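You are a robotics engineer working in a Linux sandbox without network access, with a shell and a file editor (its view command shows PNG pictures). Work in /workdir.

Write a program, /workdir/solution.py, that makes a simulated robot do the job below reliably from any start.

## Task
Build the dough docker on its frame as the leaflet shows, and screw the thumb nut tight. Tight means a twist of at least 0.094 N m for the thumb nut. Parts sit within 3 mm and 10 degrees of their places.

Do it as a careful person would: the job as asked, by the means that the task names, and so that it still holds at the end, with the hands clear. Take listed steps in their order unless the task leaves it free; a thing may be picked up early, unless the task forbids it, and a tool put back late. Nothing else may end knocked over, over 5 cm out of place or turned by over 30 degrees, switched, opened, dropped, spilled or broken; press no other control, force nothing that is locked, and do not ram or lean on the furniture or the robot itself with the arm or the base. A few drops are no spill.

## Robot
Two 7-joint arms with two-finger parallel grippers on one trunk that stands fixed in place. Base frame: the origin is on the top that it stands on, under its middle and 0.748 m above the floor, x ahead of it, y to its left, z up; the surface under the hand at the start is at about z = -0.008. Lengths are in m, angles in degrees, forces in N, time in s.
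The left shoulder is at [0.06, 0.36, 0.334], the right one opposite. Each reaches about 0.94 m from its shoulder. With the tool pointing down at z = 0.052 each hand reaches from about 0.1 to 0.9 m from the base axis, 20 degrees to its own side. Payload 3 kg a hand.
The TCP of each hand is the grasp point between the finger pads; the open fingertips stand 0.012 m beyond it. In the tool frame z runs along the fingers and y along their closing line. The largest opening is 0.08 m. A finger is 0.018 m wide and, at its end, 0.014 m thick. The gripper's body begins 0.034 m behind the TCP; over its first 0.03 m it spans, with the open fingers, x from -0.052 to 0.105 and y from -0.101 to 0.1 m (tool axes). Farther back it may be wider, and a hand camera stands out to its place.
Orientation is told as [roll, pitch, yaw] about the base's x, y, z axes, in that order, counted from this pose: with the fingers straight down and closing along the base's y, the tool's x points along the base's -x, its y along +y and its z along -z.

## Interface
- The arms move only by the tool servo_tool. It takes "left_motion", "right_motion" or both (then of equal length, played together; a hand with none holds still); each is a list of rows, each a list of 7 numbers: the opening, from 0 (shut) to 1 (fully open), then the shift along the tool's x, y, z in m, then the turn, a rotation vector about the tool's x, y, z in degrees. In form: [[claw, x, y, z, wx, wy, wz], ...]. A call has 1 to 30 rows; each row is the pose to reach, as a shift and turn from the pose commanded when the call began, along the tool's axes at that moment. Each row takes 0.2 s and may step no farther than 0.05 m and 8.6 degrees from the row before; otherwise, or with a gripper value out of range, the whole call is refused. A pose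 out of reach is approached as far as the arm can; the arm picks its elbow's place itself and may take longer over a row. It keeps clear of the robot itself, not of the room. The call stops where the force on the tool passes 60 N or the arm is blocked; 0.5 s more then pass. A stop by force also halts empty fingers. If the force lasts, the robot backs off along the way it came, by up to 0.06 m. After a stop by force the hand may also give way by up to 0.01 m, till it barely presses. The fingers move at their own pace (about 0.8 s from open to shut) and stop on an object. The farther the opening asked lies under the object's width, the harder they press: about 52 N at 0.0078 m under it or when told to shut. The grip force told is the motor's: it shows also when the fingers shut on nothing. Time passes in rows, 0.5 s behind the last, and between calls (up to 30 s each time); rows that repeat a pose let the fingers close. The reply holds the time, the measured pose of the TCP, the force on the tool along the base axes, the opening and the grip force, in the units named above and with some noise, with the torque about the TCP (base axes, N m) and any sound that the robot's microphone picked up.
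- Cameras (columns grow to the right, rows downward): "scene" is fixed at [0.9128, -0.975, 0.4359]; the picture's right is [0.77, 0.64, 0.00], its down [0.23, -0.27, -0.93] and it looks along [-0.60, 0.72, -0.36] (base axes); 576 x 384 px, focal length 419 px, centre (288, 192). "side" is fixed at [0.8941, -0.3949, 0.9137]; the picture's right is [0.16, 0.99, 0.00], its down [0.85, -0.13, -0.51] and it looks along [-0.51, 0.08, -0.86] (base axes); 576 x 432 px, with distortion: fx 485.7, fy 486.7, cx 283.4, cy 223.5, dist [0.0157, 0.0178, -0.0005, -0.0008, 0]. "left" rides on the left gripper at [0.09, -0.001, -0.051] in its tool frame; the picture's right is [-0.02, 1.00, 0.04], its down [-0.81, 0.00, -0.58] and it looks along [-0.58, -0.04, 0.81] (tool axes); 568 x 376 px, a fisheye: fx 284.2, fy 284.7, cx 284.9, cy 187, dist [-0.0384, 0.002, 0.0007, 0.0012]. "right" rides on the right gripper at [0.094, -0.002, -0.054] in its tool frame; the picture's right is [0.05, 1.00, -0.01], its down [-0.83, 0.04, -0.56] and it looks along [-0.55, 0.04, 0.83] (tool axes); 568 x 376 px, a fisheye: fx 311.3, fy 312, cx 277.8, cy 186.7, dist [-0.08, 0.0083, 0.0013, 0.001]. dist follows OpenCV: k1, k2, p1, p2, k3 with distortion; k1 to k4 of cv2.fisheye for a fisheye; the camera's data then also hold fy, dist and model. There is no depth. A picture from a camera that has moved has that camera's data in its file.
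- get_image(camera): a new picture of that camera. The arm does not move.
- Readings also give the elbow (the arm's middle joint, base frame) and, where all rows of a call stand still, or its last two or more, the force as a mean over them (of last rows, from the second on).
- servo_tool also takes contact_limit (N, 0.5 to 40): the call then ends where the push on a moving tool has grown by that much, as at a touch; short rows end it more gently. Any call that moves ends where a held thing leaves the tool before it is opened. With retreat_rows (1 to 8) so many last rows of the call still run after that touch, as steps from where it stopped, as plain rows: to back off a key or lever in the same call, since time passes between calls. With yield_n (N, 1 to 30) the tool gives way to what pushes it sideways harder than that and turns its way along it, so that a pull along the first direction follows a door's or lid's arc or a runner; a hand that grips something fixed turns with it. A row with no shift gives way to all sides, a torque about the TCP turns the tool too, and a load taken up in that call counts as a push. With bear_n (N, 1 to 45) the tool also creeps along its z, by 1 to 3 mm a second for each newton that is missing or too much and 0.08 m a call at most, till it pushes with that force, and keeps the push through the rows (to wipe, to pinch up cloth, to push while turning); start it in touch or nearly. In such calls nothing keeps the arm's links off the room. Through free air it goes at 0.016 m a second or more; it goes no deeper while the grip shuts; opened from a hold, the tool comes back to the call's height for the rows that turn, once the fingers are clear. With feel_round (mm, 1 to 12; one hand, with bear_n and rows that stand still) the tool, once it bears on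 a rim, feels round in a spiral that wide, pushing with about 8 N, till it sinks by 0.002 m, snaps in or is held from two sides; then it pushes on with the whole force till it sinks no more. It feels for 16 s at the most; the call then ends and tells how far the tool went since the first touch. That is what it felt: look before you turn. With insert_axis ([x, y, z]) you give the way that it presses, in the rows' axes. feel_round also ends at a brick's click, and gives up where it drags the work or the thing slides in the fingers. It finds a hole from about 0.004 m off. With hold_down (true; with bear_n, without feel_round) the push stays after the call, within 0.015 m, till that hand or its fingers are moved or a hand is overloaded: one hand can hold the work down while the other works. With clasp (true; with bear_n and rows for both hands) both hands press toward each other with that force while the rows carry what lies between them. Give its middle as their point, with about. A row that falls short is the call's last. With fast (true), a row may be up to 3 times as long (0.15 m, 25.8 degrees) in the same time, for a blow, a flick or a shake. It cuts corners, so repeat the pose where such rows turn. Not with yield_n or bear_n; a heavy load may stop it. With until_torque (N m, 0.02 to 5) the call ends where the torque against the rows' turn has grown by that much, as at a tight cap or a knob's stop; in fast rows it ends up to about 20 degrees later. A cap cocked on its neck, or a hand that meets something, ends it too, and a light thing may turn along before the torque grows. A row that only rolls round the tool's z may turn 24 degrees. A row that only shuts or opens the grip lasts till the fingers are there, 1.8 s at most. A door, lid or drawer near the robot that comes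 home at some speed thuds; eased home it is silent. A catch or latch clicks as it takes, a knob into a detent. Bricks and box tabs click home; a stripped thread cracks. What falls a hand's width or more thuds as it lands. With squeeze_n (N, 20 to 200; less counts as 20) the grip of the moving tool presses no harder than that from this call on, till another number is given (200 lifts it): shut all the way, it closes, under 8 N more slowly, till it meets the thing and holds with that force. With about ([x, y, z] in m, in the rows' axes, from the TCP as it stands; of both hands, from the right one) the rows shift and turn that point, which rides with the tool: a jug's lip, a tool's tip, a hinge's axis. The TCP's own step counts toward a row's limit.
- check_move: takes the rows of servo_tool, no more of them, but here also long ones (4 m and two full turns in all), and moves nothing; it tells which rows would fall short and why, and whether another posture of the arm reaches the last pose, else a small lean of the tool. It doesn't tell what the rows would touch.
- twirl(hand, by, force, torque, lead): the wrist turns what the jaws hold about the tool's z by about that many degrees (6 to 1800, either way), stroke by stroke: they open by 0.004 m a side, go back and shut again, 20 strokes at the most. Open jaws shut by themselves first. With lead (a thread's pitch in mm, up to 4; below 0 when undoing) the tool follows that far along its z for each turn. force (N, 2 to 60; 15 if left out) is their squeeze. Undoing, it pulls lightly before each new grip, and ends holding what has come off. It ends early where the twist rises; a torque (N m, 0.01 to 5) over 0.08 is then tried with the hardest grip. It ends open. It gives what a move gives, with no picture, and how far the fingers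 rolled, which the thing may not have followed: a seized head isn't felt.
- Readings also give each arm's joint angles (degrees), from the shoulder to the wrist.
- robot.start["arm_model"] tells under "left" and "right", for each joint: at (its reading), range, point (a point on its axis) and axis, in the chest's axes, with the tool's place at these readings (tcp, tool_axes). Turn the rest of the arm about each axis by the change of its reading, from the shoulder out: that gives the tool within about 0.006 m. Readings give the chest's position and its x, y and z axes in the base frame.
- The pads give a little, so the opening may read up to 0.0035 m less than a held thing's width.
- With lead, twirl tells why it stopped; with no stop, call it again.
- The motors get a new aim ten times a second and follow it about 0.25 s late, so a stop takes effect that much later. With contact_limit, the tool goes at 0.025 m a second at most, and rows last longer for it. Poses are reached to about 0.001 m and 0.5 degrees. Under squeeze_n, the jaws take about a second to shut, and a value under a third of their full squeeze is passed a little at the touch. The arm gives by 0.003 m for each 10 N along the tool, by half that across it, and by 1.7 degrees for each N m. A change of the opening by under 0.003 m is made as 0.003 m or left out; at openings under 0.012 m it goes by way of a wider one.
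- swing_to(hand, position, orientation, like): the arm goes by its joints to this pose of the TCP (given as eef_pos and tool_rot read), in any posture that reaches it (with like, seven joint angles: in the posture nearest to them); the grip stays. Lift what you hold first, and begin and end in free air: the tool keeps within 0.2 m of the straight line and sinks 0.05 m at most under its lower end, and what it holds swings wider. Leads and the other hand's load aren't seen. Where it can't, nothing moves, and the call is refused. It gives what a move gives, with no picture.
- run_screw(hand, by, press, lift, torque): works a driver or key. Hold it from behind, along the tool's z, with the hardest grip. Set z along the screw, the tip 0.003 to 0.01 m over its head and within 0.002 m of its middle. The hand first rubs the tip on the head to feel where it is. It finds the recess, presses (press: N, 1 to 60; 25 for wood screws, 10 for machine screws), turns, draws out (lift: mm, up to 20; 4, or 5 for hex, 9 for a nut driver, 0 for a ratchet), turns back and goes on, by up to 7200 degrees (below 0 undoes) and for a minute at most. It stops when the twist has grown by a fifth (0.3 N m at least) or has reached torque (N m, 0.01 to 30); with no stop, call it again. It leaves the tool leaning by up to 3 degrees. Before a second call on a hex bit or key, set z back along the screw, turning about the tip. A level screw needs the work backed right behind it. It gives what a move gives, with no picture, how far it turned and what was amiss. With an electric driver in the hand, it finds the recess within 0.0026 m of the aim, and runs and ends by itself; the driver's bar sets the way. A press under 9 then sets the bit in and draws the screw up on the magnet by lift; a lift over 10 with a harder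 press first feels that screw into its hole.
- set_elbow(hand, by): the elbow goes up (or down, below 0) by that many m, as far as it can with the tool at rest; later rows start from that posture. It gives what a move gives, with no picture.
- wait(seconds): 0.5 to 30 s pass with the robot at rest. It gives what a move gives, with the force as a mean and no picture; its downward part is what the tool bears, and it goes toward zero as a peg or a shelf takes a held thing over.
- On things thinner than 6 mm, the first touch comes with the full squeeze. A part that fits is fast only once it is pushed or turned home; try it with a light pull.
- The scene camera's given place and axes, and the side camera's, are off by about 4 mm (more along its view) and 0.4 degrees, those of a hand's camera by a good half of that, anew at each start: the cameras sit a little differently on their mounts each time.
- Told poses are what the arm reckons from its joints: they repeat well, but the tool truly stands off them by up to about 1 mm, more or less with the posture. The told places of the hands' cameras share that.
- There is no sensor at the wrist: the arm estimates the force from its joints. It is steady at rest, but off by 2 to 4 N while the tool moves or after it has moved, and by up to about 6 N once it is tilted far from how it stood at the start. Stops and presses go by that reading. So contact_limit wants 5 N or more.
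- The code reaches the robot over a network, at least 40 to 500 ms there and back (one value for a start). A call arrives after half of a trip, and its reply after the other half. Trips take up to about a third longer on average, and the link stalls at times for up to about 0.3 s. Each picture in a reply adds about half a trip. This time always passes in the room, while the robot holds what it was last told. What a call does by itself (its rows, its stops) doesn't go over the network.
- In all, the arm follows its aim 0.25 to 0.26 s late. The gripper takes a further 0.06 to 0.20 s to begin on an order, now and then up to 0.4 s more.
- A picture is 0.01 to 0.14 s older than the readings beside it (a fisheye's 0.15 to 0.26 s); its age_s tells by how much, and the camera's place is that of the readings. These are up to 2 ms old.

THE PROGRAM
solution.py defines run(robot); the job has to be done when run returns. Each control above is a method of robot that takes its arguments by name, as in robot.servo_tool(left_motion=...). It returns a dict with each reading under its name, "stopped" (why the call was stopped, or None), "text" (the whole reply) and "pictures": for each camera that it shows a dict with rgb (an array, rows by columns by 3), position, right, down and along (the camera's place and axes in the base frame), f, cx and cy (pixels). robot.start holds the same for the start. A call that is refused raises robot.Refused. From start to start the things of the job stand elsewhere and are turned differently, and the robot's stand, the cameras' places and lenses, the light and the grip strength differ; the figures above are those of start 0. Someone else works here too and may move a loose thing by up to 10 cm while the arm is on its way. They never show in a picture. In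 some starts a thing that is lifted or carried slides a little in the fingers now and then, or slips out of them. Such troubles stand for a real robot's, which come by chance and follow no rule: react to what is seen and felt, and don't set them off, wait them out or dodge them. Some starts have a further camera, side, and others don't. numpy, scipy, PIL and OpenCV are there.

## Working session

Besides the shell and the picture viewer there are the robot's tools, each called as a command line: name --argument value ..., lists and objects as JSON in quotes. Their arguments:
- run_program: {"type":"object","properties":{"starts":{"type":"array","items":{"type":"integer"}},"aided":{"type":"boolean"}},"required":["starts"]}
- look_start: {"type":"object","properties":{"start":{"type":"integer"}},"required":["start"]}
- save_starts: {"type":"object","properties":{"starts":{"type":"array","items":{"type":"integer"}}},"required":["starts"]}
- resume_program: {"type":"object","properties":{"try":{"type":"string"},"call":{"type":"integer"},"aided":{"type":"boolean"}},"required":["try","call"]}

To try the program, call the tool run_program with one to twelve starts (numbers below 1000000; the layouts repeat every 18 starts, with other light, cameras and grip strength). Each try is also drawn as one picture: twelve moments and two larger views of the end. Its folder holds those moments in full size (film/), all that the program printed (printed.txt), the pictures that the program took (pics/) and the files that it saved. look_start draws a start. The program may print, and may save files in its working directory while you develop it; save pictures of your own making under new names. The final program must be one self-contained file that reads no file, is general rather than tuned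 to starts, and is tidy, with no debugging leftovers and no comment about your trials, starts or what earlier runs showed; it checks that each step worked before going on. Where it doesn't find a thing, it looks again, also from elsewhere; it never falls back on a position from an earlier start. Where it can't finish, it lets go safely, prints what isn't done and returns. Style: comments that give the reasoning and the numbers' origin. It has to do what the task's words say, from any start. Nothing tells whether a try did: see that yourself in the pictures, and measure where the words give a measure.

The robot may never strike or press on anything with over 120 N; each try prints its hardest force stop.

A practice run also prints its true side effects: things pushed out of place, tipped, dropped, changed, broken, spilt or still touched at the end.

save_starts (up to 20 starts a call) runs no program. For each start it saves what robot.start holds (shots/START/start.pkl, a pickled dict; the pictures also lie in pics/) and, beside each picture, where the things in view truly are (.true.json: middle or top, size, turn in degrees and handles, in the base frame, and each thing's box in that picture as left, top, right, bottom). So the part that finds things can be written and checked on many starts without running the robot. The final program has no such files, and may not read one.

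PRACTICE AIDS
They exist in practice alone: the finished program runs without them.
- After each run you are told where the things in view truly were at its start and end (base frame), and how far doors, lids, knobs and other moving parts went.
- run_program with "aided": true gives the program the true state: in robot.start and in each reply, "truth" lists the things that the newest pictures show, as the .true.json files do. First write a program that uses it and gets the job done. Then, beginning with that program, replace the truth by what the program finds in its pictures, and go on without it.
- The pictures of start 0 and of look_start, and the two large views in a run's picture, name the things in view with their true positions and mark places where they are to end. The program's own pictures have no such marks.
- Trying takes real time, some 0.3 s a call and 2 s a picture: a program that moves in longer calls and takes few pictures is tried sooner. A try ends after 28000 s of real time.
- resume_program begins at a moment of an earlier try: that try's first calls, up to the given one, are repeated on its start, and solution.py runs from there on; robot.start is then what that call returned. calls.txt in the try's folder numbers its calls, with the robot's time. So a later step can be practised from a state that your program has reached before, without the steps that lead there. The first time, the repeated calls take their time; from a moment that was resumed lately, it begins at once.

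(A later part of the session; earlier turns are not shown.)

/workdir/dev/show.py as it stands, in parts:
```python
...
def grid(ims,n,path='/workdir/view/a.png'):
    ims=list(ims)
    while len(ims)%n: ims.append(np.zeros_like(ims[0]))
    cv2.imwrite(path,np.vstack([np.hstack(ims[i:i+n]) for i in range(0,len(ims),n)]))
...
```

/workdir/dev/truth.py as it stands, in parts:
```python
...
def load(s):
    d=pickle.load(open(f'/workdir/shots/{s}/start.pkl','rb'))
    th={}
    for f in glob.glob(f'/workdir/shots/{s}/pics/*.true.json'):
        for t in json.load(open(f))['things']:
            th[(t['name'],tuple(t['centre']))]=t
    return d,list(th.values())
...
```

```bash
cd /workdir; ls dev dev/src runs | head -100
```

```text
dev:
base.py
build.py
cam.py
mont.py
padfit.py
rect.py
show.py
sol.py
src
stats.py
t_find.py
truth.py

dev/src:
10_geometry.py
20_views.py
30_eye.py
40_find.py

runs:
002_start0
004_start0
005_start10
006_start10
007_start10
008_start54
008_start55
008_start56
008_start57
008_start58
008_start59
008_start60
008_start61
008_start62
```

```bash
cd /workdir/dev; cat build.py; cat src/10_geometry.py src/20_views.py src/30_eye.py
```

```text
import glob,sys
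src=''.join(open(f).read() for f in sorted(glob.glob('/workdir/dev/src/*.py'))).rstrip()+'\n'
open('/workdir/dev/sol.py','w').write(src)
if len(sys.argv)>1:
    extra='' if sys.argv[1]=='final' else '\n\n'+''.join(open('/workdir/dev/'+f).read() for f in sys.argv[1:])
    open('/workdir/solution.py','w').write(src+extra)
import re
from dataclasses import dataclass

import cv2
import numpy as np
from scipy import ndimage
from scipy.spatial.transform import Rotation

UP = np.array([0.0, 0.0, 1.0])
TOOL_DOWN = np.diag([-1.0, 1.0, -1.0])      # the tool's axes at roll = pitch = yaw = 0


class GiveUp(Exception):
    """The job cannot be finished; the text says why."""


# ---------------------------------------------------------------------------
# Geometry
# ---------------------------------------------------------------------------

def wrap(angle, period=360.0):
    """The angle, brought as near to zero as whole periods allow."""
    return (angle + period / 2) % period - period / 2


def heading(angle):
    """Level unit vector(s) at this angle from the base's x."""
    a = np.radians(angle)
    return np.stack([np.cos(a), np.sin(a), np.zeros_like(a)], -1)


def bearing(v):
    return float(np.degrees(np.arctan2(v[1], v[0])))


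def level_distance(a, b):
    return float(np.hypot(a[0] - b[0], a[1] - b[1]))


def at_height(p, z):
    return np.array([p[0], p[1], z])


def tool_axes(yaw, pitch=0.0, roll=0.0):
    """The tool's axes as columns. A pitch above zero raises the hand's camera side."""
    return Rotation.from_euler("xyz", [roll, pitch, yaw], degrees=True).as_matrix() @ TOOL_DOWN


def turn_by(rotvec):
    return Rotation.from_rotvec(rotvec, degrees=True).as_matrix()


def lattice(*axes):
    """Every combination of the given values, one to a row."""
    return np.stack(np.meshgrid(*axes, indexing="ij"), -1).reshape(-1, len(axes)).astype(float)


def span(half, step):
    """Evenly spaced values from -half to half."""
    return np.linspace(-half, half, 2 * int(round(half / step)) + 1)


# ---------------------------------------------------------------------------
# Pictures, and fitting outlines to them
# ---------------------------------------------------------------------------

def sample(image, uv):
    """The image at these pixels, interpolated; zero outside."""
    flat = np.asarray(uv, np.float32).reshape(-1, 2)
    count = len(flat)
    # cv2.remap takes maps of under 32767 entries a side, so fold the list.
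    folded = np.zeros((-(-count // 1024) * 1024, 2), np.float32)
    folded[:count] = flat
    out = cv2.remap(image, folded.reshape(-1, 1024, 2), None, cv2.INTER_LINEAR)
    return out.reshape(len(folded), -1)[:count].reshape(np.shape(uv)[:-1] + image.shape[2:])


class View:
    """A picture with its camera's place and lens."""

    def __init__(self, picture):
        self.position = np.array(picture["position"], float)
        self.axes = np.array([picture[k] for k in ("right", "down", "along")], float)
        self.focal = np.array([picture["f"], picture.get("fy", picture["f"])], float)
        self.centre = np.array([picture["cx"], picture["cy"]], float)
        self.dist = picture.get("dist")
        self.fisheye = picture.get("model") == "fisheye"
        # In logarithms, exposure and colour cast drop out of every difference.
        # The 10 grey levels that are added keep the grain of dark things small.
        rgb = np.asarray(picture["rgb"], np.float32)
        self.log = np.log(rgb + 10.0)
        self.smooth = cv2.GaussianBlur(rgb / max(float(np.median(rgb)), 20.0), (0, 0), 0.6)
        self.valid = np.zeros(rgb.shape[:2], np.float32)
        self.valid[2:-2, 2:-2] = 1.0
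        if self.fisheye:        # the corners lie outside the lens's circle
            rows, columns = np.indices(rgb.shape[:2])
            radius = np.hypot(columns - self.centre[0], rows - self.centre[1])
            self.valid[radius > 0.485 * rgb.shape[1]] = 0.0
        self.tcp = self.tool = None     # the hand's pose, for a hand's camera

    def project(self, points):
        x, y, z = np.moveaxis((np.asarray(points) - self.position) @ self.axes.T, -1, 0)
        k = self.dist
        if self.fisheye:
            r = np.maximum(np.hypot(x, y), 1e-9)
            t = np.minimum(np.arctan2(r, z), 1.5)
            t2 = t * t
            gain = t * (1 + t2 * (k[0] + t2 * (k[1] + t2 * (k[2] + t2 * k[3])))) / r
            a, b = x * gain, y * gain
        else:
            z = np.maximum(z, 1e-6)
            a, b = np.clip(x / z, -1.2, 1.2), np.clip(y / z, -1.2, 1.2)
            if k is not None:
                r2 = a * a + b * b
                gain = 1 + r2 * (k[0] + r2 * (k[1] + r2 * k[4]))
                a, b = (a * gain + 2 * k[2] * a * b + k[3] * (r2 + 2 * a * a),
                        b * gain + 2 * k[3] * a * b + k[2] * (r2 + 2 * b * b))
        return np.stack([a, b], -1) * self.focal + self.centre

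    def read(self, image, points):
        """The image at these places in the room, and whether each is in sight."""
        uv = self.project(points)
        return sample(image, uv), sample(self.valid, uv) > 0.99

    def hide(self, corners):
        """Mark as out of sight what a convex body with these corners covers."""
        hull = cv2.convexHull(np.round(self.project(corners)).astype(np.int32))
        cv2.fillConvexPoly(self.valid, hull, 0.0)

    def outline(self, edges):
        """Pixels and unit normals of edges, given as pairs of points."""
        uv = self.project(edges)
        along = uv[..., 1, :] - uv[..., 0, :]
        along /= np.maximum(np.linalg.norm(along, axis=-1, keepdims=True), 1e-9)
        return uv[..., 0, :], along[..., ::-1] * [1.0, -1.0]

    def contrast(self, uv, normal):
        """How much the colour changes across an edge at these pixels."""
        step = sample(self.smooth, uv + 0.8 * normal) - sample(self.smooth, uv - 0.8 * normal)
        return np.linalg.norm(step, axis=-1) * (sample(self.valid, uv) > 0.99)


def segment(a, b, count):
    """A straight edge as pairs: a point on it, and one a little farther along it."""
    a, b = np.asarray(a, float), np.asarray(b, float)
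    t = np.linspace(0, 1, count)[:, None] + [0.0, 0.01]
    return a + t[..., None] * (b - a)


def arc(centre, radius, first, last, count):
    """A level arc as such pairs."""
    return centre + radius * heading(np.linspace(first, last, count)[:, None] + [0.0, 0.5])


def edge_score(view, edges):
    """0 to 1: how well outlines (one to a row of the first axes) lie on edges in the picture."""
    strength = view.contrast(*view.outline(edges))
    return np.mean(strength / (strength + 0.15), -1)


def fit_edges(views, model, guess, spread, reaches=(3.0, 2.0, 1.5, 1.5)):
    """Refine a model's parameters till its outline lies on the pictures' edges.

    model(parameters, view) gives the edges; spread is how far each parameter is
    expected to lie from the guess. Each round looks so many pixels to either side
    of the outline for the strongest change of colour, then takes a least-squares
    step in which points that disagree with the rest count for little.
    Gives the parameters and the share of the outline that was found.
    """
    guess, spread = np.asarray(guess, float), np.asarray(spread, float)
    x = guess.copy()
    for reach in reaches:
        steps = span(reach, 0.125)
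        slopes, offsets, strengths = [], [], []
        for view in views:
            uv, normal = view.outline(model(x, view))
            profile = view.contrast(uv[:, None] + steps[:, None] * normal[:, None], normal[:, None])
            best = ndimage.gaussian_filter1d(profile, 2.0, axis=1, mode="nearest").argmax(1)
            inside = (best > 0) & (best < len(steps) - 1)
            offsets.append(steps[best])
            strengths.append(profile.max(1) * inside)
            nudged = [view.project(model(x + 0.02 * d, view)[:, 0]) for d in np.diag(spread)]
            slopes.append(np.sum((np.array(nudged) - uv) * normal, -1).T / 0.02)
        slope, offset, strength = np.vstack(slopes), np.hstack(offsets), np.hstack(strengths)
        trust = strength ** 2 / (strength ** 2 + 0.08 ** 2)     # 0.08: about twice the grain
        step = np.zeros(len(x))
        for tolerance in (reach, reach / 2, 0.5, 0.5):
            weight = 4.0 * trust / (1 + ((offset - slope @ step) / tolerance) ** 2) ** 2
            step = np.linalg.solve(slope.T * weight @ slope + np.eye(len(x)),
                                   slope.T @ (weight * offset) - (x - guess) / spread)
        x += step * spread
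    return x, float(np.mean(trust * (np.abs(offset - slope @ step) < 0.75)))


# ---------------------------------------------------------------------------
# The hand's camera
# ---------------------------------------------------------------------------

def pad_edges():
    """Edges of the two black pads of the open hand (tool frame, measured in its pictures)."""
    one = np.concatenate([
        segment([0.009, 0.049, -0.003], [0.009, 0.049, 0.0085], 12),
        segment([0.009, 0.041, 0.010], [0.009, 0.048, 0.010], 10),
        segment([-0.009, 0.041, -0.0046], [-0.009, 0.046, -0.0046], 8),
        segment([-0.009, 0.040, -0.0036], [-0.009, 0.040, -0.0006], 4)])
    return np.concatenate([one, one * [1, -1, 1]])


def camera_offset(views):
    """How far a hand's camera truly sits from its told place, in the tool frame.

    The told place is some millimetres out, more than a bore's play on the axle.
    The pads stand beside the grasp point, so once they are seen where they are,
    so is everything near the fingers.
    """
    edges = pad_edges()

    def model(shift, view):
        return view.tcp + (edges + shift[..., None, None, :]) @ view.tool.T

    shifts = lattice(span(0.009, 0.0015), span(0.008, 0.0005), span(0.009, 0.0005))
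    score = sum(edge_score(view, model(shifts, view)) for view in views[:3])
    shift, found = fit_edges(views, model, shifts[score.argmax()], [0.004] * 3)
    if found < 0.5:
        raise GiveUp("a hand's camera does not show its fingers")
    return -shift


def hand_view(picture, tcp, tool, opening, offset):
    """A hand camera's view from its corrected place, without what the hand covers."""
    view = View(picture)
    view.tcp, view.tool = tcp, tool
    view.position = view.position + tool @ offset
    view.hide(tcp + lattice([-0.03, 0.02], span(0.1, 0.02), [-0.05, -0.03]) @ tool.T)
    for side in (-1, 1):
        inner = side * opening / 2
        pad = lattice([-0.009, 0.009], inner + side * np.array([-0.0005, 0.016]), [-0.005, 0.011])
        root = lattice([-0.011, 0.011], inner + side * np.array([0.016, 0.03]), [-0.034, -0.022])
        view.hide(tcp + pad @ tool.T)
        view.hide(tcp + np.vstack([root, lattice([-0.009, 0.009], [inner + side * 0.006,
                                                 inner + side * 0.016], [-0.004])]) @ tool.T)
    return view
```

```bash
cd /workdir/dev; cat src/40_find.py; cat t_find.py truth.py base.py show.py; cat ../solution.py
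```

```text
# ---------------------------------------------------------------------------
# The kit, and finding it by its colours
# ---------------------------------------------------------------------------

@dataclass(frozen=True)
class Kind:
    """A kind of part. Sizes are those of a kit of middling size, measured in close
    pictures; a kit is larger or smaller as a whole, by Frame.scale."""
    name: str
    radius: float       # over everything
    face: float         # radius of the round top face
    bore: float         # radius of the bore's mouth
    height: float


BUSH = Kind("end bush", 0.0108, 0.0108, 0.0050, 0.0078)
DISC = Kind("spiked disc", 0.0262, 0.0168, 0.0050, 0.0109)
SPACER = Kind("spacer", 0.0094, 0.0094, 0.0050, 0.0099)
NUT = Kind("thumb nut", 0.0148, 0.0142, 0.0, 0.0214)
KINDS = (BUSH, DISC, SPACER, NUT)

# The leaflet's steps 2 to 9, from the collar up; step 10 is the nut.
STACK = [BUSH] + [DISC, SPACER] * 5 + [DISC, BUSH]

# The frame in its stand: heights over the table, lengths from the axle toward the handle.
AXLE_RADIUS, AXLE_TOP, COLLAR_TOP = 0.004, 0.177, 0.0338
HANDLE_HEIGHT, HANDLE_FROM, HANDLE_TO, HANDLE_RADIUS = 0.093, 0.088, 0.201, 0.0125
STAND_FROM, STAND_TO, STAND_HALF_WIDTH = -0.026, 0.212, 0.031


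@dataclass(eq=False)
class Part:
    kind: Kind
    place: np.ndarray           # the middle of its foot
    spikes: float = None        # the bearing of a disc's spike or the nut's lobe, once seen


@dataclass
class Frame:
    foot: np.ndarray            # on the table, under the axle
    yaw: float                  # from the axle toward the handle
    scale: float = 1.0
    tip: np.ndarray = None      # the top of the axle, once seen from near by


def ramp(value, zero, one):
    return np.clip((value - zero) / (one - zero), 0.0, 1.0).astype(np.float32)


def colour_maps(view, table_z):
    """For each pixel, how much it looks like each material (0 to 1).

    Colours are taken against the wooden top, the commonest warm colour in the picture.
    """
    if not hasattr(view, "maps"):
        colours, seen = view.read(view.log, lattice(span(0.45, 0.01) + 0.35, span(0.7, 0.01), [table_z]))
        colours = colours[seen]
        warmth = colours[:, 0] - colours[:, 2]
        wood = np.median(colours[np.abs(warmth - np.percentile(warmth, 90)) < 0.16], 0)
        red, green, blue = np.moveaxis(cv2.GaussianBlur(view.log, (0, 0), 0.6) - wood, -1, 0)
        light = (red + green + blue) / 3
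        cool = ramp(blue - red, 0.12, 0.22)
        bluish = ramp(blue - red, 0.55, 0.8)
        reddish = ramp(red - green, 0.25, 0.45) * ramp(green - blue, 0.4, 0.25)
        brassy = ramp(green - blue, 0.1, 0.3)
        dark = ramp(light, -0.4, -0.65)
        view.maps = {
            "wood": (1 - cool) * (1 - reddish) * (1 - brassy) * ramp(light, -1.0, -0.7),
            "grey": cool * (1 - bluish),
            "red": reddish,
            "paper": cool * (1 - bluish) * ramp(light, -0.4, -0.2),
            BUSH: brassy,
            DISC: cool * (1 - bluish) * ramp(light, -0.25, 0.0),
            SPACER: bluish,
            NUT: dark * ramp(blue - red, 0.05, 0.15) * (1 - bluish)}
    return view.maps


class Plan:
    """A level grid over the table, onto which pictures are laid."""

    def __init__(self, low, high, cell):
        self.cell = cell
        x, y = np.arange(low[0], high[0], cell), np.arange(low[1], high[1], cell)
        self.points = lattice(x, y, [0.0]).reshape(len(x), len(y), 3)

    def lay(self, view, material, table_z, height):
        """A material's map, for things at this height, and where the view has sight."""
        value, seen = view.read(colour_maps(view, table_z)[material], self.points + (table_z + height) * UP)
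        return value * seen, seen.astype(np.float32)

    def mean(self, views, material, table_z, height):
        layers = [self.lay(view, material, table_z, height) for view in views]
        return sum(value for value, _ in layers) / (sum(seen for _, seen in layers) + 0.3)

    def over(self, layer, inside, reach):
        """The mean of a layer over a shape, with that shape's origin at every cell in turn."""
        steps = np.arange(-int(reach / self.cell) - 1, int(reach / self.cell) + 2) * self.cell
        kernel = inside(*np.meshgrid(steps, steps, indexing="ij")).astype(np.float32)
        return cv2.filter2D(layer, -1, kernel / kernel.sum(), borderType=cv2.BORDER_CONSTANT)

    def over_ring(self, layer, inner, outer):
        return self.over(layer, lambda x, y: (np.hypot(x, y) >= inner) & (np.hypot(x, y) <= outer), outer)

    def over_strip(self, layer, yaw, along, across):
        c, s, _ = heading(yaw)

        def within(value, limits):
            return ramp(np.minimum(value - limits[0], limits[1] - value), -self.cell / 2, self.cell / 2)

        return self.over(layer, lambda x, y: within(c * x + s * y, along) * within(c * y - s * x, across),
                         np.hypot(np.abs(along).max(), np.abs(across).max()))

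    def best(self, score_at, choices):
        """The highest score over all cells and choices, with its place and its choice."""
        found = []
        for choice in choices:
            score = score_at(*choice)
            cell = np.unravel_index(score.argmax(), score.shape)
            found.append((float(score[cell]), self.points[cell], choice))
        return max(found, key=lambda entry: entry[0])


BENCH_LOW, BENCH_HIGH = (-0.15, -0.9), (1.05, 0.9)      # all that the hands can reach


def find_frame(views, table_z):
    """The frame: a red handle over one end of a long grey stand. None if there is none."""
    def search(plan, choices):
        red = plan.mean(views, "red", table_z, HANDLE_HEIGHT)
        solid = 1 - plan.mean(views, "wood", table_z, 0.006)

        def score(yaw, k):
            def standing_out(layer, first, last, half):
                inner = plan.over_strip(layer, yaw, (first, last), (-half, half))
                wider = plan.over_strip(layer, yaw, (first - 0.012, last + 0.012), (-half - 0.012, half + 0.012))
                return 0.3 * inner + inner - wider

            return (2 * standing_out(red, HANDLE_FROM * k, HANDLE_TO * k, HANDLE_RADIUS * k)
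                    * standing_out(solid, STAND_FROM * k, STAND_TO * k, STAND_HALF_WIDTH * k))

        return plan.best(score, choices)

    _, place, (yaw, _) = search(Plan(BENCH_LOW, BENCH_HIGH, 0.006), lattice(np.arange(0, 360, 5), [1.0]))
    score, place, (yaw, scale) = search(Plan(place - 0.27, place + 0.27, 0.002),
                                        lattice(yaw + span(5, 1), 1 + span(0.06, 0.03)))
    return Frame(at_height(place, table_z), yaw, scale) if score > 0.15 else None


def find_leaflet(views, table_z):
    """The leaflet's foot, an edge some 0.4 m long between wood and paper with wood at both
    ends. Gives its middle, the way it faces and its width, or None."""
    def search(plan, choices):
        # Wood that any two cameras see is wood; the others had something in their way.
        wood = ramp(sum(plan.lay(view, "wood", table_z, 0.0)[0] for view in views), 0.3, 1.5)
        paper = plan.mean(views, "paper", table_z, 0.0) * (1 - wood)

        def score(facing, half):
            front = plan.over_strip(wood, facing, (0.0, 0.02), (-half, half))
            sheet = plan.over_strip(paper, facing, (-0.1, 0.0), (-half, half))
            left = plan.over_strip(wood, facing, (-0.1, 0.0), (half, half + 0.02))
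            right = plan.over_strip(wood, facing, (-0.1, 0.0), (-half - 0.02, -half))
            return front * sheet * np.sqrt(np.abs(left * right))

        return plan.best(score, choices)

    _, place, (facing, _) = search(Plan(BENCH_LOW, BENCH_HIGH, 0.01), lattice(np.arange(0, 360, 5), [0.2, 0.22]))
    score, place, (facing, half) = search(Plan(place - 0.32, place + 0.32, 0.004),
                                          lattice(facing + span(4, 1), 0.21 + span(0.03, 0.006)))
    return (at_height(place, table_z), facing, 2 * half) if score > 0.25 else None


def find_wall(views, table_z, leaflet):
    """The wall behind the leaflet: a point at its foot and the way it faces.

    Its steel skirting mirrors the wood, so the edge to look for is the skirting's top.
    """
    foot, facing, width = leaflet
    options = lattice(facing + span(20, 1), np.arange(0.42 * width, 0.42 * width + 0.2, 0.005))
    sideways = np.concatenate([np.arange(0.25, 0.7, 0.015), -np.arange(0.25, 0.7, 0.015)])
    out, along = heading(options[:, :1]), heading(options[:, :1] + 90)
    line = foot + 0.05 * UP - options[:, 1:, None] * out + sideways[:, None] * along
    score = np.zeros(len(options))
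    for view in views:
        before, seen = view.read(colour_maps(view, table_z)["wood"], line + 0.02 * out - 0.02 * UP)
        behind, also = view.read(colour_maps(view, table_z)["wood"], line + 0.02 * UP)
        score += np.sum((before - behind) * seen * also, 1)
    facing, depth = options[score.argmax()]
    return foot - depth * heading(facing), facing


def find_parts(views, table_z, scale, low=BENCH_LOW, high=BENCH_HIGH):
    """Loose parts: patches of a kind's colour and size with wood round them."""
    plan = Plan(low, high, 0.002)
    found = []
    for kind in KINDS:
        height, face, radius = 0.8 * kind.height * scale, kind.face * scale, kind.radius * scale
        total = weights = 0.0
        for view in views:
            colour, seen = plan.lay(view, kind, table_z, height)
            wood, _ = plan.lay(view, "wood", table_z, height)
            around = (radius + 0.004, radius + 0.012)
            score = plan.over_ring(colour, kind.bore, face) - 0.8 * plan.over_ring(colour, *around)
            # A view counts by how many pixels it spends on the spot, and not at all
            # where it sees no wood near it.
            ray = plan.points + table_z * UP - view.position
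            pixels = np.pi * (face * view.focal[0]) ** 2 * -ray[..., 2] / np.linalg.norm(ray, axis=-1) ** 3
            weight = (ramp(pixels, 5, 120) * ramp(plan.over_ring(wood, *around), 0.35, 0.65)
                      * ramp(plan.over_ring(seen, 0, face), 0.7, 1.0))
            total, weights = total + weight * score, weights + weight
        score = total / (weights + 0.1)
        for cell in np.argwhere((score > 0.4) & (score == ndimage.maximum_filter(score, 9))):
            found.append((score[tuple(cell)], Part(kind, plan.points[tuple(cell)] + table_z * UP)))
    parts = []
    for score, part in sorted(found, key=lambda entry: -entry[0]):
        part.score = score
        if all(level_distance(part.place, other.place) > 0.8 * (part.kind.radius + other.kind.radius)
               for other in parts):
            parts.append(part)
    return parts


from sol import *; from truth import *; import sys,time
np.set_printoptions(precision=1,suppress=True,linewidth=170)
def survey_views(run,n=12,side=False):
    s=int(run.split('start')[1]); d,th=load(s); pics=runpics(run)[:n]
    views=[View(p) for p in pics if p['name'][4:] in (('scene','side') if side else ('scene',))]
    for h in('left','right'):
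        ps=[p for p in pics if p['name'].endswith(h)]; r=d[h+'_tool_rot']; R=tool_axes(r[2],r[1],r[0]); t=np.array(d[h+'_eef_pos'])
        raw=[View(p) for p in ps]; A0=raw[0].axes; c0=R.T@(raw[0].position-t)
        for v in raw: v.tool=v.axes.T@A0@R; v.tcp=v.position-v.tool@c0
        off=camera_offset(raw)
        views+=[hand_view(p,v.tcp,v.tool,.08,off) for p,v in zip(ps,raw)]
    return views,th
def report(parts,th):
    T=[t for t in th if t['name'] not in('leaflet','docker frame')]; used=set(); errs=[]; sc=[]
    for p in parts:
        m=[i for i,t in enumerate(T) if t['name']==p.kind.name and level_distance(t['centre'],p.place)<.012]
        if m: used.add(m[0]); errs.append(level_distance(T[m[0]]['centre'],p.place)); sc.append((round(float(p.score),2),p.kind.name[-4:]))
        else: print('   FALSE',p.kind.name,p.place[:2].round(3).tolist(),round(float(p.score),2))
    for i,t in enumerate(T):
        if i not in used: print('   MISS',t['name'],t['centre'])
    print('   parts maxerr',round(max(errs)*1e3,1),sorted(sc)[:3])
if __name__=='__main__':
  for run in sys.argv[1:]:
    run=os.path.basename(run); views,th=survey_views(run); t0=time.time()
    fr=[t for t in th if t['name']=='docker frame'][0]; lf=[t for t in th if t['name']=='leaflet'][0]
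    k=fr['size'][0]/.2105; ax=np.array(fr['centre'])-heading(fr['yaw'])*.0958*k; z=-0.005
    f=find_frame(views,z); l=find_leaflet(views,z); w=find_wall(views,z,l)
    foot=np.array(lf['centre'])+heading(lf['yaw']-90)*lf['size'][1]/2
    print(run,len(views),'frame',(f.foot-ax)[:2]*1e3,wrap(f.yaw-fr['yaw']),round(f.scale-k,3),'leaf',np.array([(l[0]-foot)@heading(l[1]),(l[0]-foot)@heading(l[1]+90)])*1e3,wrap(l[1]+90-lf['yaw']),round(l[2]-lf['size'][0],3),'wall',w[1],[round(float((np.array([.06,y,0])-w[0])@heading(w[1])),3) for y in(.36,-.36)],round(level_distance(w[0],l[0]),3),round(time.time()-t0,1))
    report(find_parts(views,z,f.scale),th)
import pickle, json, glob, os
def load(s):
    d=pickle.load(open(f'/workdir/shots/{s}/start.pkl','rb'))
    th={}
    for f in glob.glob(f'/workdir/shots/{s}/pics/*.true.json'):
        for t in json.load(open(f))['things']:
            th[(t['name'],tuple(t['centre']))]=t
    return d,list(th.values())
def starts(): return sorted(int(x) for x in os.listdir('/workdir/shots'))
import numpy as np, cv2
def runpics(run):
    out=[]
    for f in sorted(glob.glob(f'/workdir/runs/{run}/pics/*.png'),key=lambda f:(int(os.path.basename(f).split('_')[0]),f)):
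        p=json.load(open(f[:-4]+'.json'))
        for k in('position','right','down','along','dist'):
            if k in p: p[k]=np.array(p[k])
        p['rgb']=np.ascontiguousarray(cv2.imread(f)[:,:,::-1]); p['name']=os.path.basename(f)[:-4]; out.append(p)
    return out
import numpy as np, cv2, pickle
from scipy.spatial.transform import Rotation as Rot
R0 = np.diag([-1.0, 1.0, -1.0])
def rpy2R(rpy): return Rot.from_euler('xyz', rpy, degrees=True).as_matrix() @ R0
def R2rpy(R): return Rot.from_matrix(R @ R0.T).as_euler('xyz', degrees=True)
class Arm:
    def __init__(s, robot, side):
        s.r=robot; s.side=side
        s.p=np.array(robot.start[side+'_eef_pos'],float); s.R=rpy2R(robot.start[side+'_tool_rot']); s.claw=robot.start[side+'_grip_width']/0.08
        s.last=robot.start
    def move(s,p=None,R=None,claw=None,v=0.04,hold=0,**kw):
        p=s.p if p is None else np.array(p,float); R=s.R if R is None else R
        if claw is not None: s.claw=claw
        rv=Rot.from_matrix(s.R.T@R).as_rotvec(degrees=True); d=s.R.T@(p-s.p)
        n=int(max(1,np.ceil(np.linalg.norm(d)/v),np.ceil(np.linalg.norm(rv)/8)))
        rows=[[float(s.claw)]+list(map(float,d*k/n))+list(map(float,rv*k/n)) for k in range(1,n+1)]
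        rows+=[rows[-1]]*hold
        o=s.r.servo_tool(**{s.side+'_motion':rows},**kw)
        s.p=p; s.R=R; s.last=o
        print(s.side,'->',p.round(4),R2rpy(R).round(1),'got',o[s.side+'_eef_pos'],o[s.side+'_tool_rot'],'F',o[s.side+'_force'],'T',o[s.side+'_ft_torque'],'w',o[s.side+'_grip_width'],o[s.side+'_finger_force'],'stop',o['stopped'],'t',o['t'])
        if o['stopped']:
            s.p=np.array(o[s.side+'_eef_pos']); s.R=rpy2R(o[s.side+'_tool_rot'])
        return o
import pickle,cv2,numpy as np,sys,glob
def latest(): return sorted(glob.glob('/workdir/runs/*'))[-1]
def grid(ims,n,path='/workdir/view/a.png'):
    ims=list(ims)
    while len(ims)%n: ims.append(np.zeros_like(ims[0]))
    cv2.imwrite(path,np.vstack([np.hstack(ims[i:i+n]) for i in range(0,len(ims),n)]))
if __name__=='__main__':
    s=pickle.load(open(latest()+'/shots.pkl','rb'))
    a,b=int(sys.argv[1]),int(sys.argv[2])
    grid([cv2.rotate(p['rgb'][:,:,::-1],cv2.ROTATE_180) for p in s[a:b]],3)
import numpy as np, cv2, pickle
from scipy.spatial.transform import Rotation as Rot
R0 = np.diag([-1.0, 1.0, -1.0])
def rpy2R(rpy): return Rot.from_euler('xyz', rpy, degrees=True).as_matrix() @ R0
def R2rpy(R): return Rot.from_matrix(R @ R0.T).as_euler('xyz', degrees=True)
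class Arm:
    def __init__(s, robot, side):
        s.r=robot; s.side=side
        s.p=np.array(robot.start[side+'_eef_pos'],float); s.R=rpy2R(robot.start[side+'_tool_rot']); s.claw=robot.start[side+'_grip_width']/0.08
        s.last=robot.start
    def move(s,p=None,R=None,claw=None,v=0.04,hold=0,**kw):
        p=s.p if p is None else np.array(p,float); R=s.R if R is None else R
        if claw is not None: s.claw=claw
        rv=Rot.from_matrix(s.R.T@R).as_rotvec(degrees=True); d=s.R.T@(p-s.p)
        n=int(max(1,np.ceil(np.linalg.norm(d)/v),np.ceil(np.linalg.norm(rv)/8)))
        rows=[[float(s.claw)]+list(map(float,d*k/n))+list(map(float,rv*k/n)) for k in range(1,n+1)]
        rows+=[rows[-1]]*hold
        o=s.r.servo_tool(**{s.side+'_motion':rows},**kw)
        s.p=p; s.R=R; s.last=o
        print(s.side,'->',p.round(4),R2rpy(R).round(1),'got',o[s.side+'_eef_pos'],o[s.side+'_tool_rot'],'F',o[s.side+'_force'],'T',o[s.side+'_ft_torque'],'w',o[s.side+'_grip_width'],o[s.side+'_finger_force'],'stop',o['stopped'],'t',o['t'])
        if o['stopped']:
            s.p=np.array(o[s.side+'_eef_pos']); s.R=rpy2R(o[s.side+'_tool_rot'])
        return o
def run(robot):
    import io, contextlib
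    for side,sg in (('left',-1),('right',1)):
        A=Arm(robot,side)
        base=np.array([0.06,-sg*0.36]); v=A.p[:2]-base; az=np.degrees(np.arctan2(v[1],v[0]))
        for rel in (-80,0,90,170):
            with contextlib.redirect_stdout(io.StringIO()):
                o=A.move(R=rpy2R([0,0,az+sg*rel]),hold=1)
            e=(o[side+'_tool_rot'][2]-(az+sg*rel)+180)%360-180
            if abs(e)>2 or o['stopped']:
                print(side,rel,'short',round(e),o['stopped']); A.R=rpy2R(o[side+'_tool_rot']); A.p=np.array(o[side+'_eef_pos'])
            robot.get_image(camera=side)
```

View /workdir/start0/pics/000_scene.png

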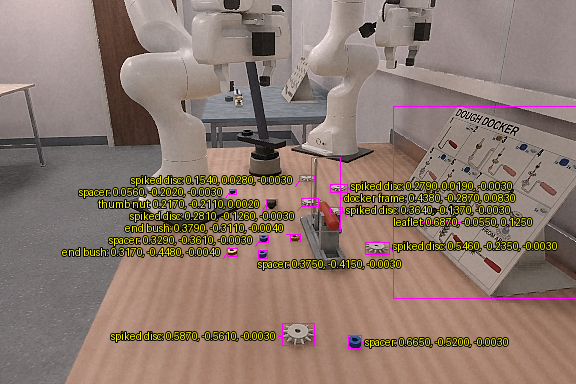

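View /workdir/start0/pics/000_side.png

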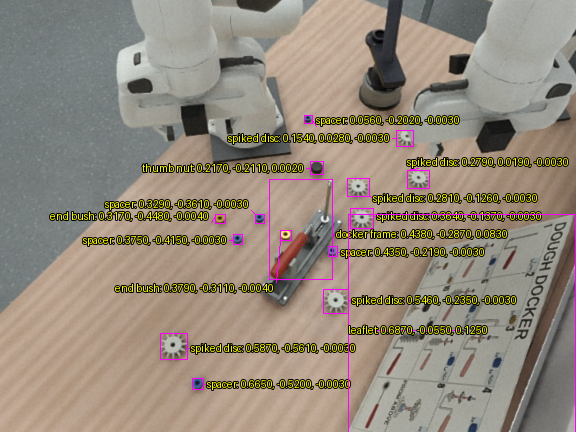

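```bash
cd /workdir/dev; python3 -c "
from truth import *
d,th=load(0)
for t in th: print(t)
print([k for k in d])
print(d['arm_model']['right'])
"; ls ../runs/008_start54 ../runs/008_start54/pics ../runs/008_start55/ ; cat ../runs/008_start55/printed.txt
```

```text
{'name': 'end bush', 'centre': [0.317, -0.448, -0.004], 'size': [0.022, 0.021, 0.008], 'yaw': 95.0, 'tilt': 0, 'foot_top_z': [-0.008, -0.001], 'box': [69, 2, 87, 21]}
{'name': 'spiked disc', 'centre': [0.587, -0.561, -0.003], 'size': [0.051, 0.051, 0.011], 'yaw': 28.0, 'tilt': 0, 'foot_top_z': [-0.008, 0.002], 'box': [61, 134, 79, 157]}
{'name': 'spacer', 'centre': [0.435, -0.219, -0.003], 'size': [0.019, 0.018, 0.01], 'yaw': 34.0, 'tilt': 0, 'foot_top_z': [-0.008, 0.001], 'box': [187, 40, 202, 54]}
{'name': 'spiked disc', 'centre': [0.279, 0.019, -0.003], 'size': [0.051, 0.051, 0.011], 'yaw': -107.0, 'tilt': 0, 'foot_top_z': [-0.008, 0.002], 'box': [333, -70, 376, -36]}
{'name': 'spacer', 'centre': [0.056, -0.202, -0.003], 'size': [0.019, 0.018, 0.01], 'yaw': -129.0, 'tilt': 0, 'foot_top_z': [-0.008, 0.001]}
{'name': 'spiked disc', 'centre': [0.154, 0.028, -0.003], 'size': [0.051, 0.051, 0.011], 'yaw': -106.0, 'tilt': 0, 'foot_top_z': [-0.008, 0.002], 'box': [339, -119, 379, -102]}
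{'name': 'spacer', 'centre': [0.375, -0.415, -0.003], 'size': [0.019, 0.018, 0.01], 'yaw': 46.0, 'tilt': 0, 'foot_top_z': [-0.008, 0.001], 'box': [86, 28, 101, 43]}
{'name': 'spiked disc', 'centre': [0.546, -0.235, -0.003], 'size': [0.051, 0.051, 0.011], 'yaw': -8.0, 'tilt': 0, 'foot_top_z': [-0.008, 0.002], 'box': [179, 97, 209, 128]}
{'name': 'spacer', 'centre': [0.329, -0.361, -0.003], 'size': [0.019, 0.018, 0.01], 'yaw': -158.0, 'tilt': 0, 'foot_top_z': [-0.008, 0.001], 'box': [105, -4, 122, 13]}
{'name': 'spiked disc', 'centre': [0.364, -0.137, -0.003], 'size': [0.051, 0.051, 0.011], 'yaw': 54.0, 'tilt': 0, 'foot_top_z': [-0.008, 0.002], 'box': [225, -20, 263, 15]}
{'name': 'spacer', 'centre': [0.665, -0.52, -0.003], 'size': [0.019, 0.018, 0.01], 'yaw': -127.0, 'tilt': 0, 'foot_top_z': [-0.008, 0.001], 'box': [88, 170, 97, 180]}
{'name': 'spiked disc', 'centre': [0.281, -0.126, -0.003], 'size': [0.051, 0.051, 0.011], 'yaw': -72.0, 'tilt': 0, 'foot_top_z': [-0.008, 0.002], 'box': [230, -69, 270, -37]}
{'name': 'end bush', 'centre': [0.379, -0.311, -0.004], 'size': [0.022, 0.021, 0.008], 'yaw': -104.0, 'tilt': 0, 'foot_top_z': [-0.008, -0.001], 'box': [132, 16, 149, 33]}
{'name': 'thumb nut', 'centre': [0.217, -0.211, 0.002], 'size': [0.029, 0.029, 0.021], 'yaw': -175.0, 'tilt': 0, 'foot_top_z': [-0.008, 0.013], 'box': [177, -92, 206, -69]}
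{'name': 'docker frame', 'centre': [0.438, -0.287, 0.083], 'size': [0.205, 0.025, 0.162], 'yaw': -43.0, 'tilt': 0, 'foot_top_z': [0.002, 0.164], 'box': [99, -4, 191, 126]}
{'name': 'leaflet', 'centre': [0.687, -0.055, 0.125], 'size': [0.423, 0.194, 0.267], 'yaw': -40.0, 'tilt': 0, 'foot_top_z': [-0.008, 0.259], 'box': [208, 62, 477, 359]}
['stopped', 'text', 't', 'left_eef_pos', 'left_tool_rot', 'left_force', 'left_ft_torque', 'left_grip_width', 'left_finger_force', 'left_joint angles', 'left_elbow', 'right_eef_pos', 'right_tool_rot', 'right_force', 'right_ft_torque', 'right_grip_width', 'right_finger_force', 'right_joint angles', 'right_elbow', 'chest position', 'chest axes', 'pictures', 'arm_model']
{'at': [-13.62, -41.34, -1.27, 153.01, -0.88, 68.3, -14.24], 'range': [[-164.0, 164.0], [-99.0, 99.0], [-164.0, 164.0], [6.0, 174.0], [-164.0, 164.0], [-33.0, 179.0], [-209.0, 119.0]], 'point': [[0.06, -0.36, 0.0], [0.06, -0.36, 0.0], [-0.1429, -0.3109, 0.2373], [-0.0831, -0.3272, 0.2918], [0.292, -0.4237, 0.2266], [0.292, -0.4237, 0.2266], [0.3773, -0.4454, 0.1196]], 'axis': [[0.0, 0.0, 1.0], [0.2355, 0.9719, 0.0], [-0.6419, 0.1555, 0.7508], [0.2516, 0.9677, 0.0147], [0.9007, -0.2286, -0.3694], [0.2461, 0.9692, 0.0004], [0.0004, 0.0003, -1.0]], 'slides': [False, False, False, False, False, False, False], 'tcp': [0.3774, -0.4453, 0.0196], 'tool_axes': [[-1.0, 0.0002, -0.0004], [0.0002, 1.0, 0.0003], [0.0004, 0.0003, -1.0]]}
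../runs/008_start54:
calls.txt
film
film.png
pics
printed.txt
solution.py

../runs/008_start54/pics:
000_left.json
000_left.png
000_right.json
000_right.png
000_scene.json
000_scene.png
000_side.json
000_side.png
002_left.json
002_left.png
005_left.json
005_left.png
007_left.json
007_left.png
010_left.json
010_left.png
012_right.json
012_right.png
015_right.json
015_right.png
017_right.json
017_right.png
020_right.json
020_right.png

../runs/008_start55/:
film
film.png
pics
printed.txt
solution.py
Traceback (most recent call last):
  File "solution.py", line 31, in run
    o=A.move(R=rpy2R([0,0,az+sg*rel]),hold=1)
  File "solution.py", line 18, in move
    o=s.r.servo_tool(**{s.side+'_motion':rows},**kw)
Refused: 1.00125 is not a number from 0 to 1
```

```bash
cd /workdir/dev; python3 -c "
import pickle,cv2,numpy as np
from show import *
for r in ('005','006','007'):
    s=pickle.load(open(f'../runs/{r}_start10/shots.pkl','rb'))
    print(r,[(i,np.round(p['tcp'],3).tolist(),round(p['rot'][2])) for i,p in enumerate(s)])
s=pickle.load(open('../runs/007_start10/shots.pkl','rb'))
grid([cv2.rotate(p['rgb'][:,:,::-1],cv2.ROTATE_180)[:300,130:440] for p in s[:15]],5)
"; cat ../runs/007_start10/solution.py | sed -n 24,80p
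```

```text
005 [(0, [0.63, -0.223, 0.04], 43), (1, [0.666, -0.188, 0.03], 43), (2, [0.631, -0.223, 0.008], 43), (3, [0.37, -0.274, 0.04], 43), (4, [0.405, -0.238, 0.03], 43), (5, [0.37, -0.274, 0.008], 43), (6, [0.453, -0.346, 0.04], 43), (7, [0.488, -0.311, 0.03], 43), (8, [0.453, -0.346, 0.008], 43), (9, [0.47, -0.128, 0.04], 43), (10, [0.477, -0.122, 0.038], 43), (11, [0.471, -0.134, 0.013], 44), (12, [0.245, -0.086, 0.198], 43), (13, [0.324, -0.006, 0.199], 43), (14, [0.285, -0.046, 0.179], 43), (15, [0.284, -0.045, 0.159], 43), (16, [0.285, -0.046, 0.198], -30), (17, [0.33, -0.131, 0.169], 43)]
006 [(0, [0.329, -0.13, 0.25], 43), (1, [0.254, -0.076, 0.19], 43), (2, [0.335, 0.005, 0.19], 43), (3, [0.285, -0.045, 0.18], 43), (4, [0.285, -0.045, 0.16], 43), (5, [0.285, -0.045, 0.18], -47), (6, [0.285, -0.045, 0.18], 133), (7, [0.38, -0.07, 0.19], 43), (8, [0.29, -0.17, 0.1], 43), (9, [0.55, -0.299, 0.003], 10), (10, [0.631, -0.223, 0.04], 10), (11, [0.631, -0.224, 0.004], 10), (12, [0.631, -0.224, 0.005], 10), (13, [0.63, -0.223, 0.2], 10), (14, [0.284, -0.045, 0.2], 43)]
007 [(0, [0.286, -0.045, 0.134], 43), (1, [0.285, -0.045, 0.2], 43), (2, [0.46, -0.018, 0.005], 55), (3, [0.285, -0.045, 0.135], 43), (4, [0.285, -0.046, 0.2], 43), (5, [0.37, -0.274, 0.004], 43), (6, [0.285, -0.045, 0.134], 43), (7, [0.285, -0.046, 0.2], 43)]
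def run(robot):
    A=Arm(robot,'right'); A.claw=0; A.p=np.array([0.285,-0.045,0.2]); A.R=rpy2R([0,0,43])
    shots=[]
    def snap(c='right'):
        o=robot.get_image(camera=c); p=o['pictures'][c]; p['tcp']=A.last['right_eef_pos']; p['rot']=A.last['right_tool_rot']; shots.append(p)
        pickle.dump(shots,open('shots.pkl','wb')); return o
    ax=np.array([0.2852,-0.0454])
    def put(w):
        A.move([*ax,0.176],hold=1)
        A.move([*ax,0.135],v=0.004,contact_limit=6); snap()
        o=A.move(claw=w/0.08,hold=2); print([l for l in o['text'].split('\n') if not l.startswith(('left','right','chest'))])
        A.move([*ax,0.2],hold=1); o=snap(); print([t for t in o['truth'] if t['centre'][2]>0.01 and t['name']!='leaflet'])
    def get(q,w,yaw):
        A.move([*q,0.2],rpy2R([0,0,yaw]),claw=w/0.08)
        A.move([*q,0.03]); A.move([*q,0.0045],hold=1)
        A.move(claw=0,hold=3,squeeze_n=30); snap()
        A.move([*q,0.2]); A.move([*ax,0.2],rpy2R([0,0,43]))
    put(0.035)
    get((0.46,-0.018),0.07,55); put(0.065)
    get((0.37,-0.274),0.04,43); put(0.035)
```

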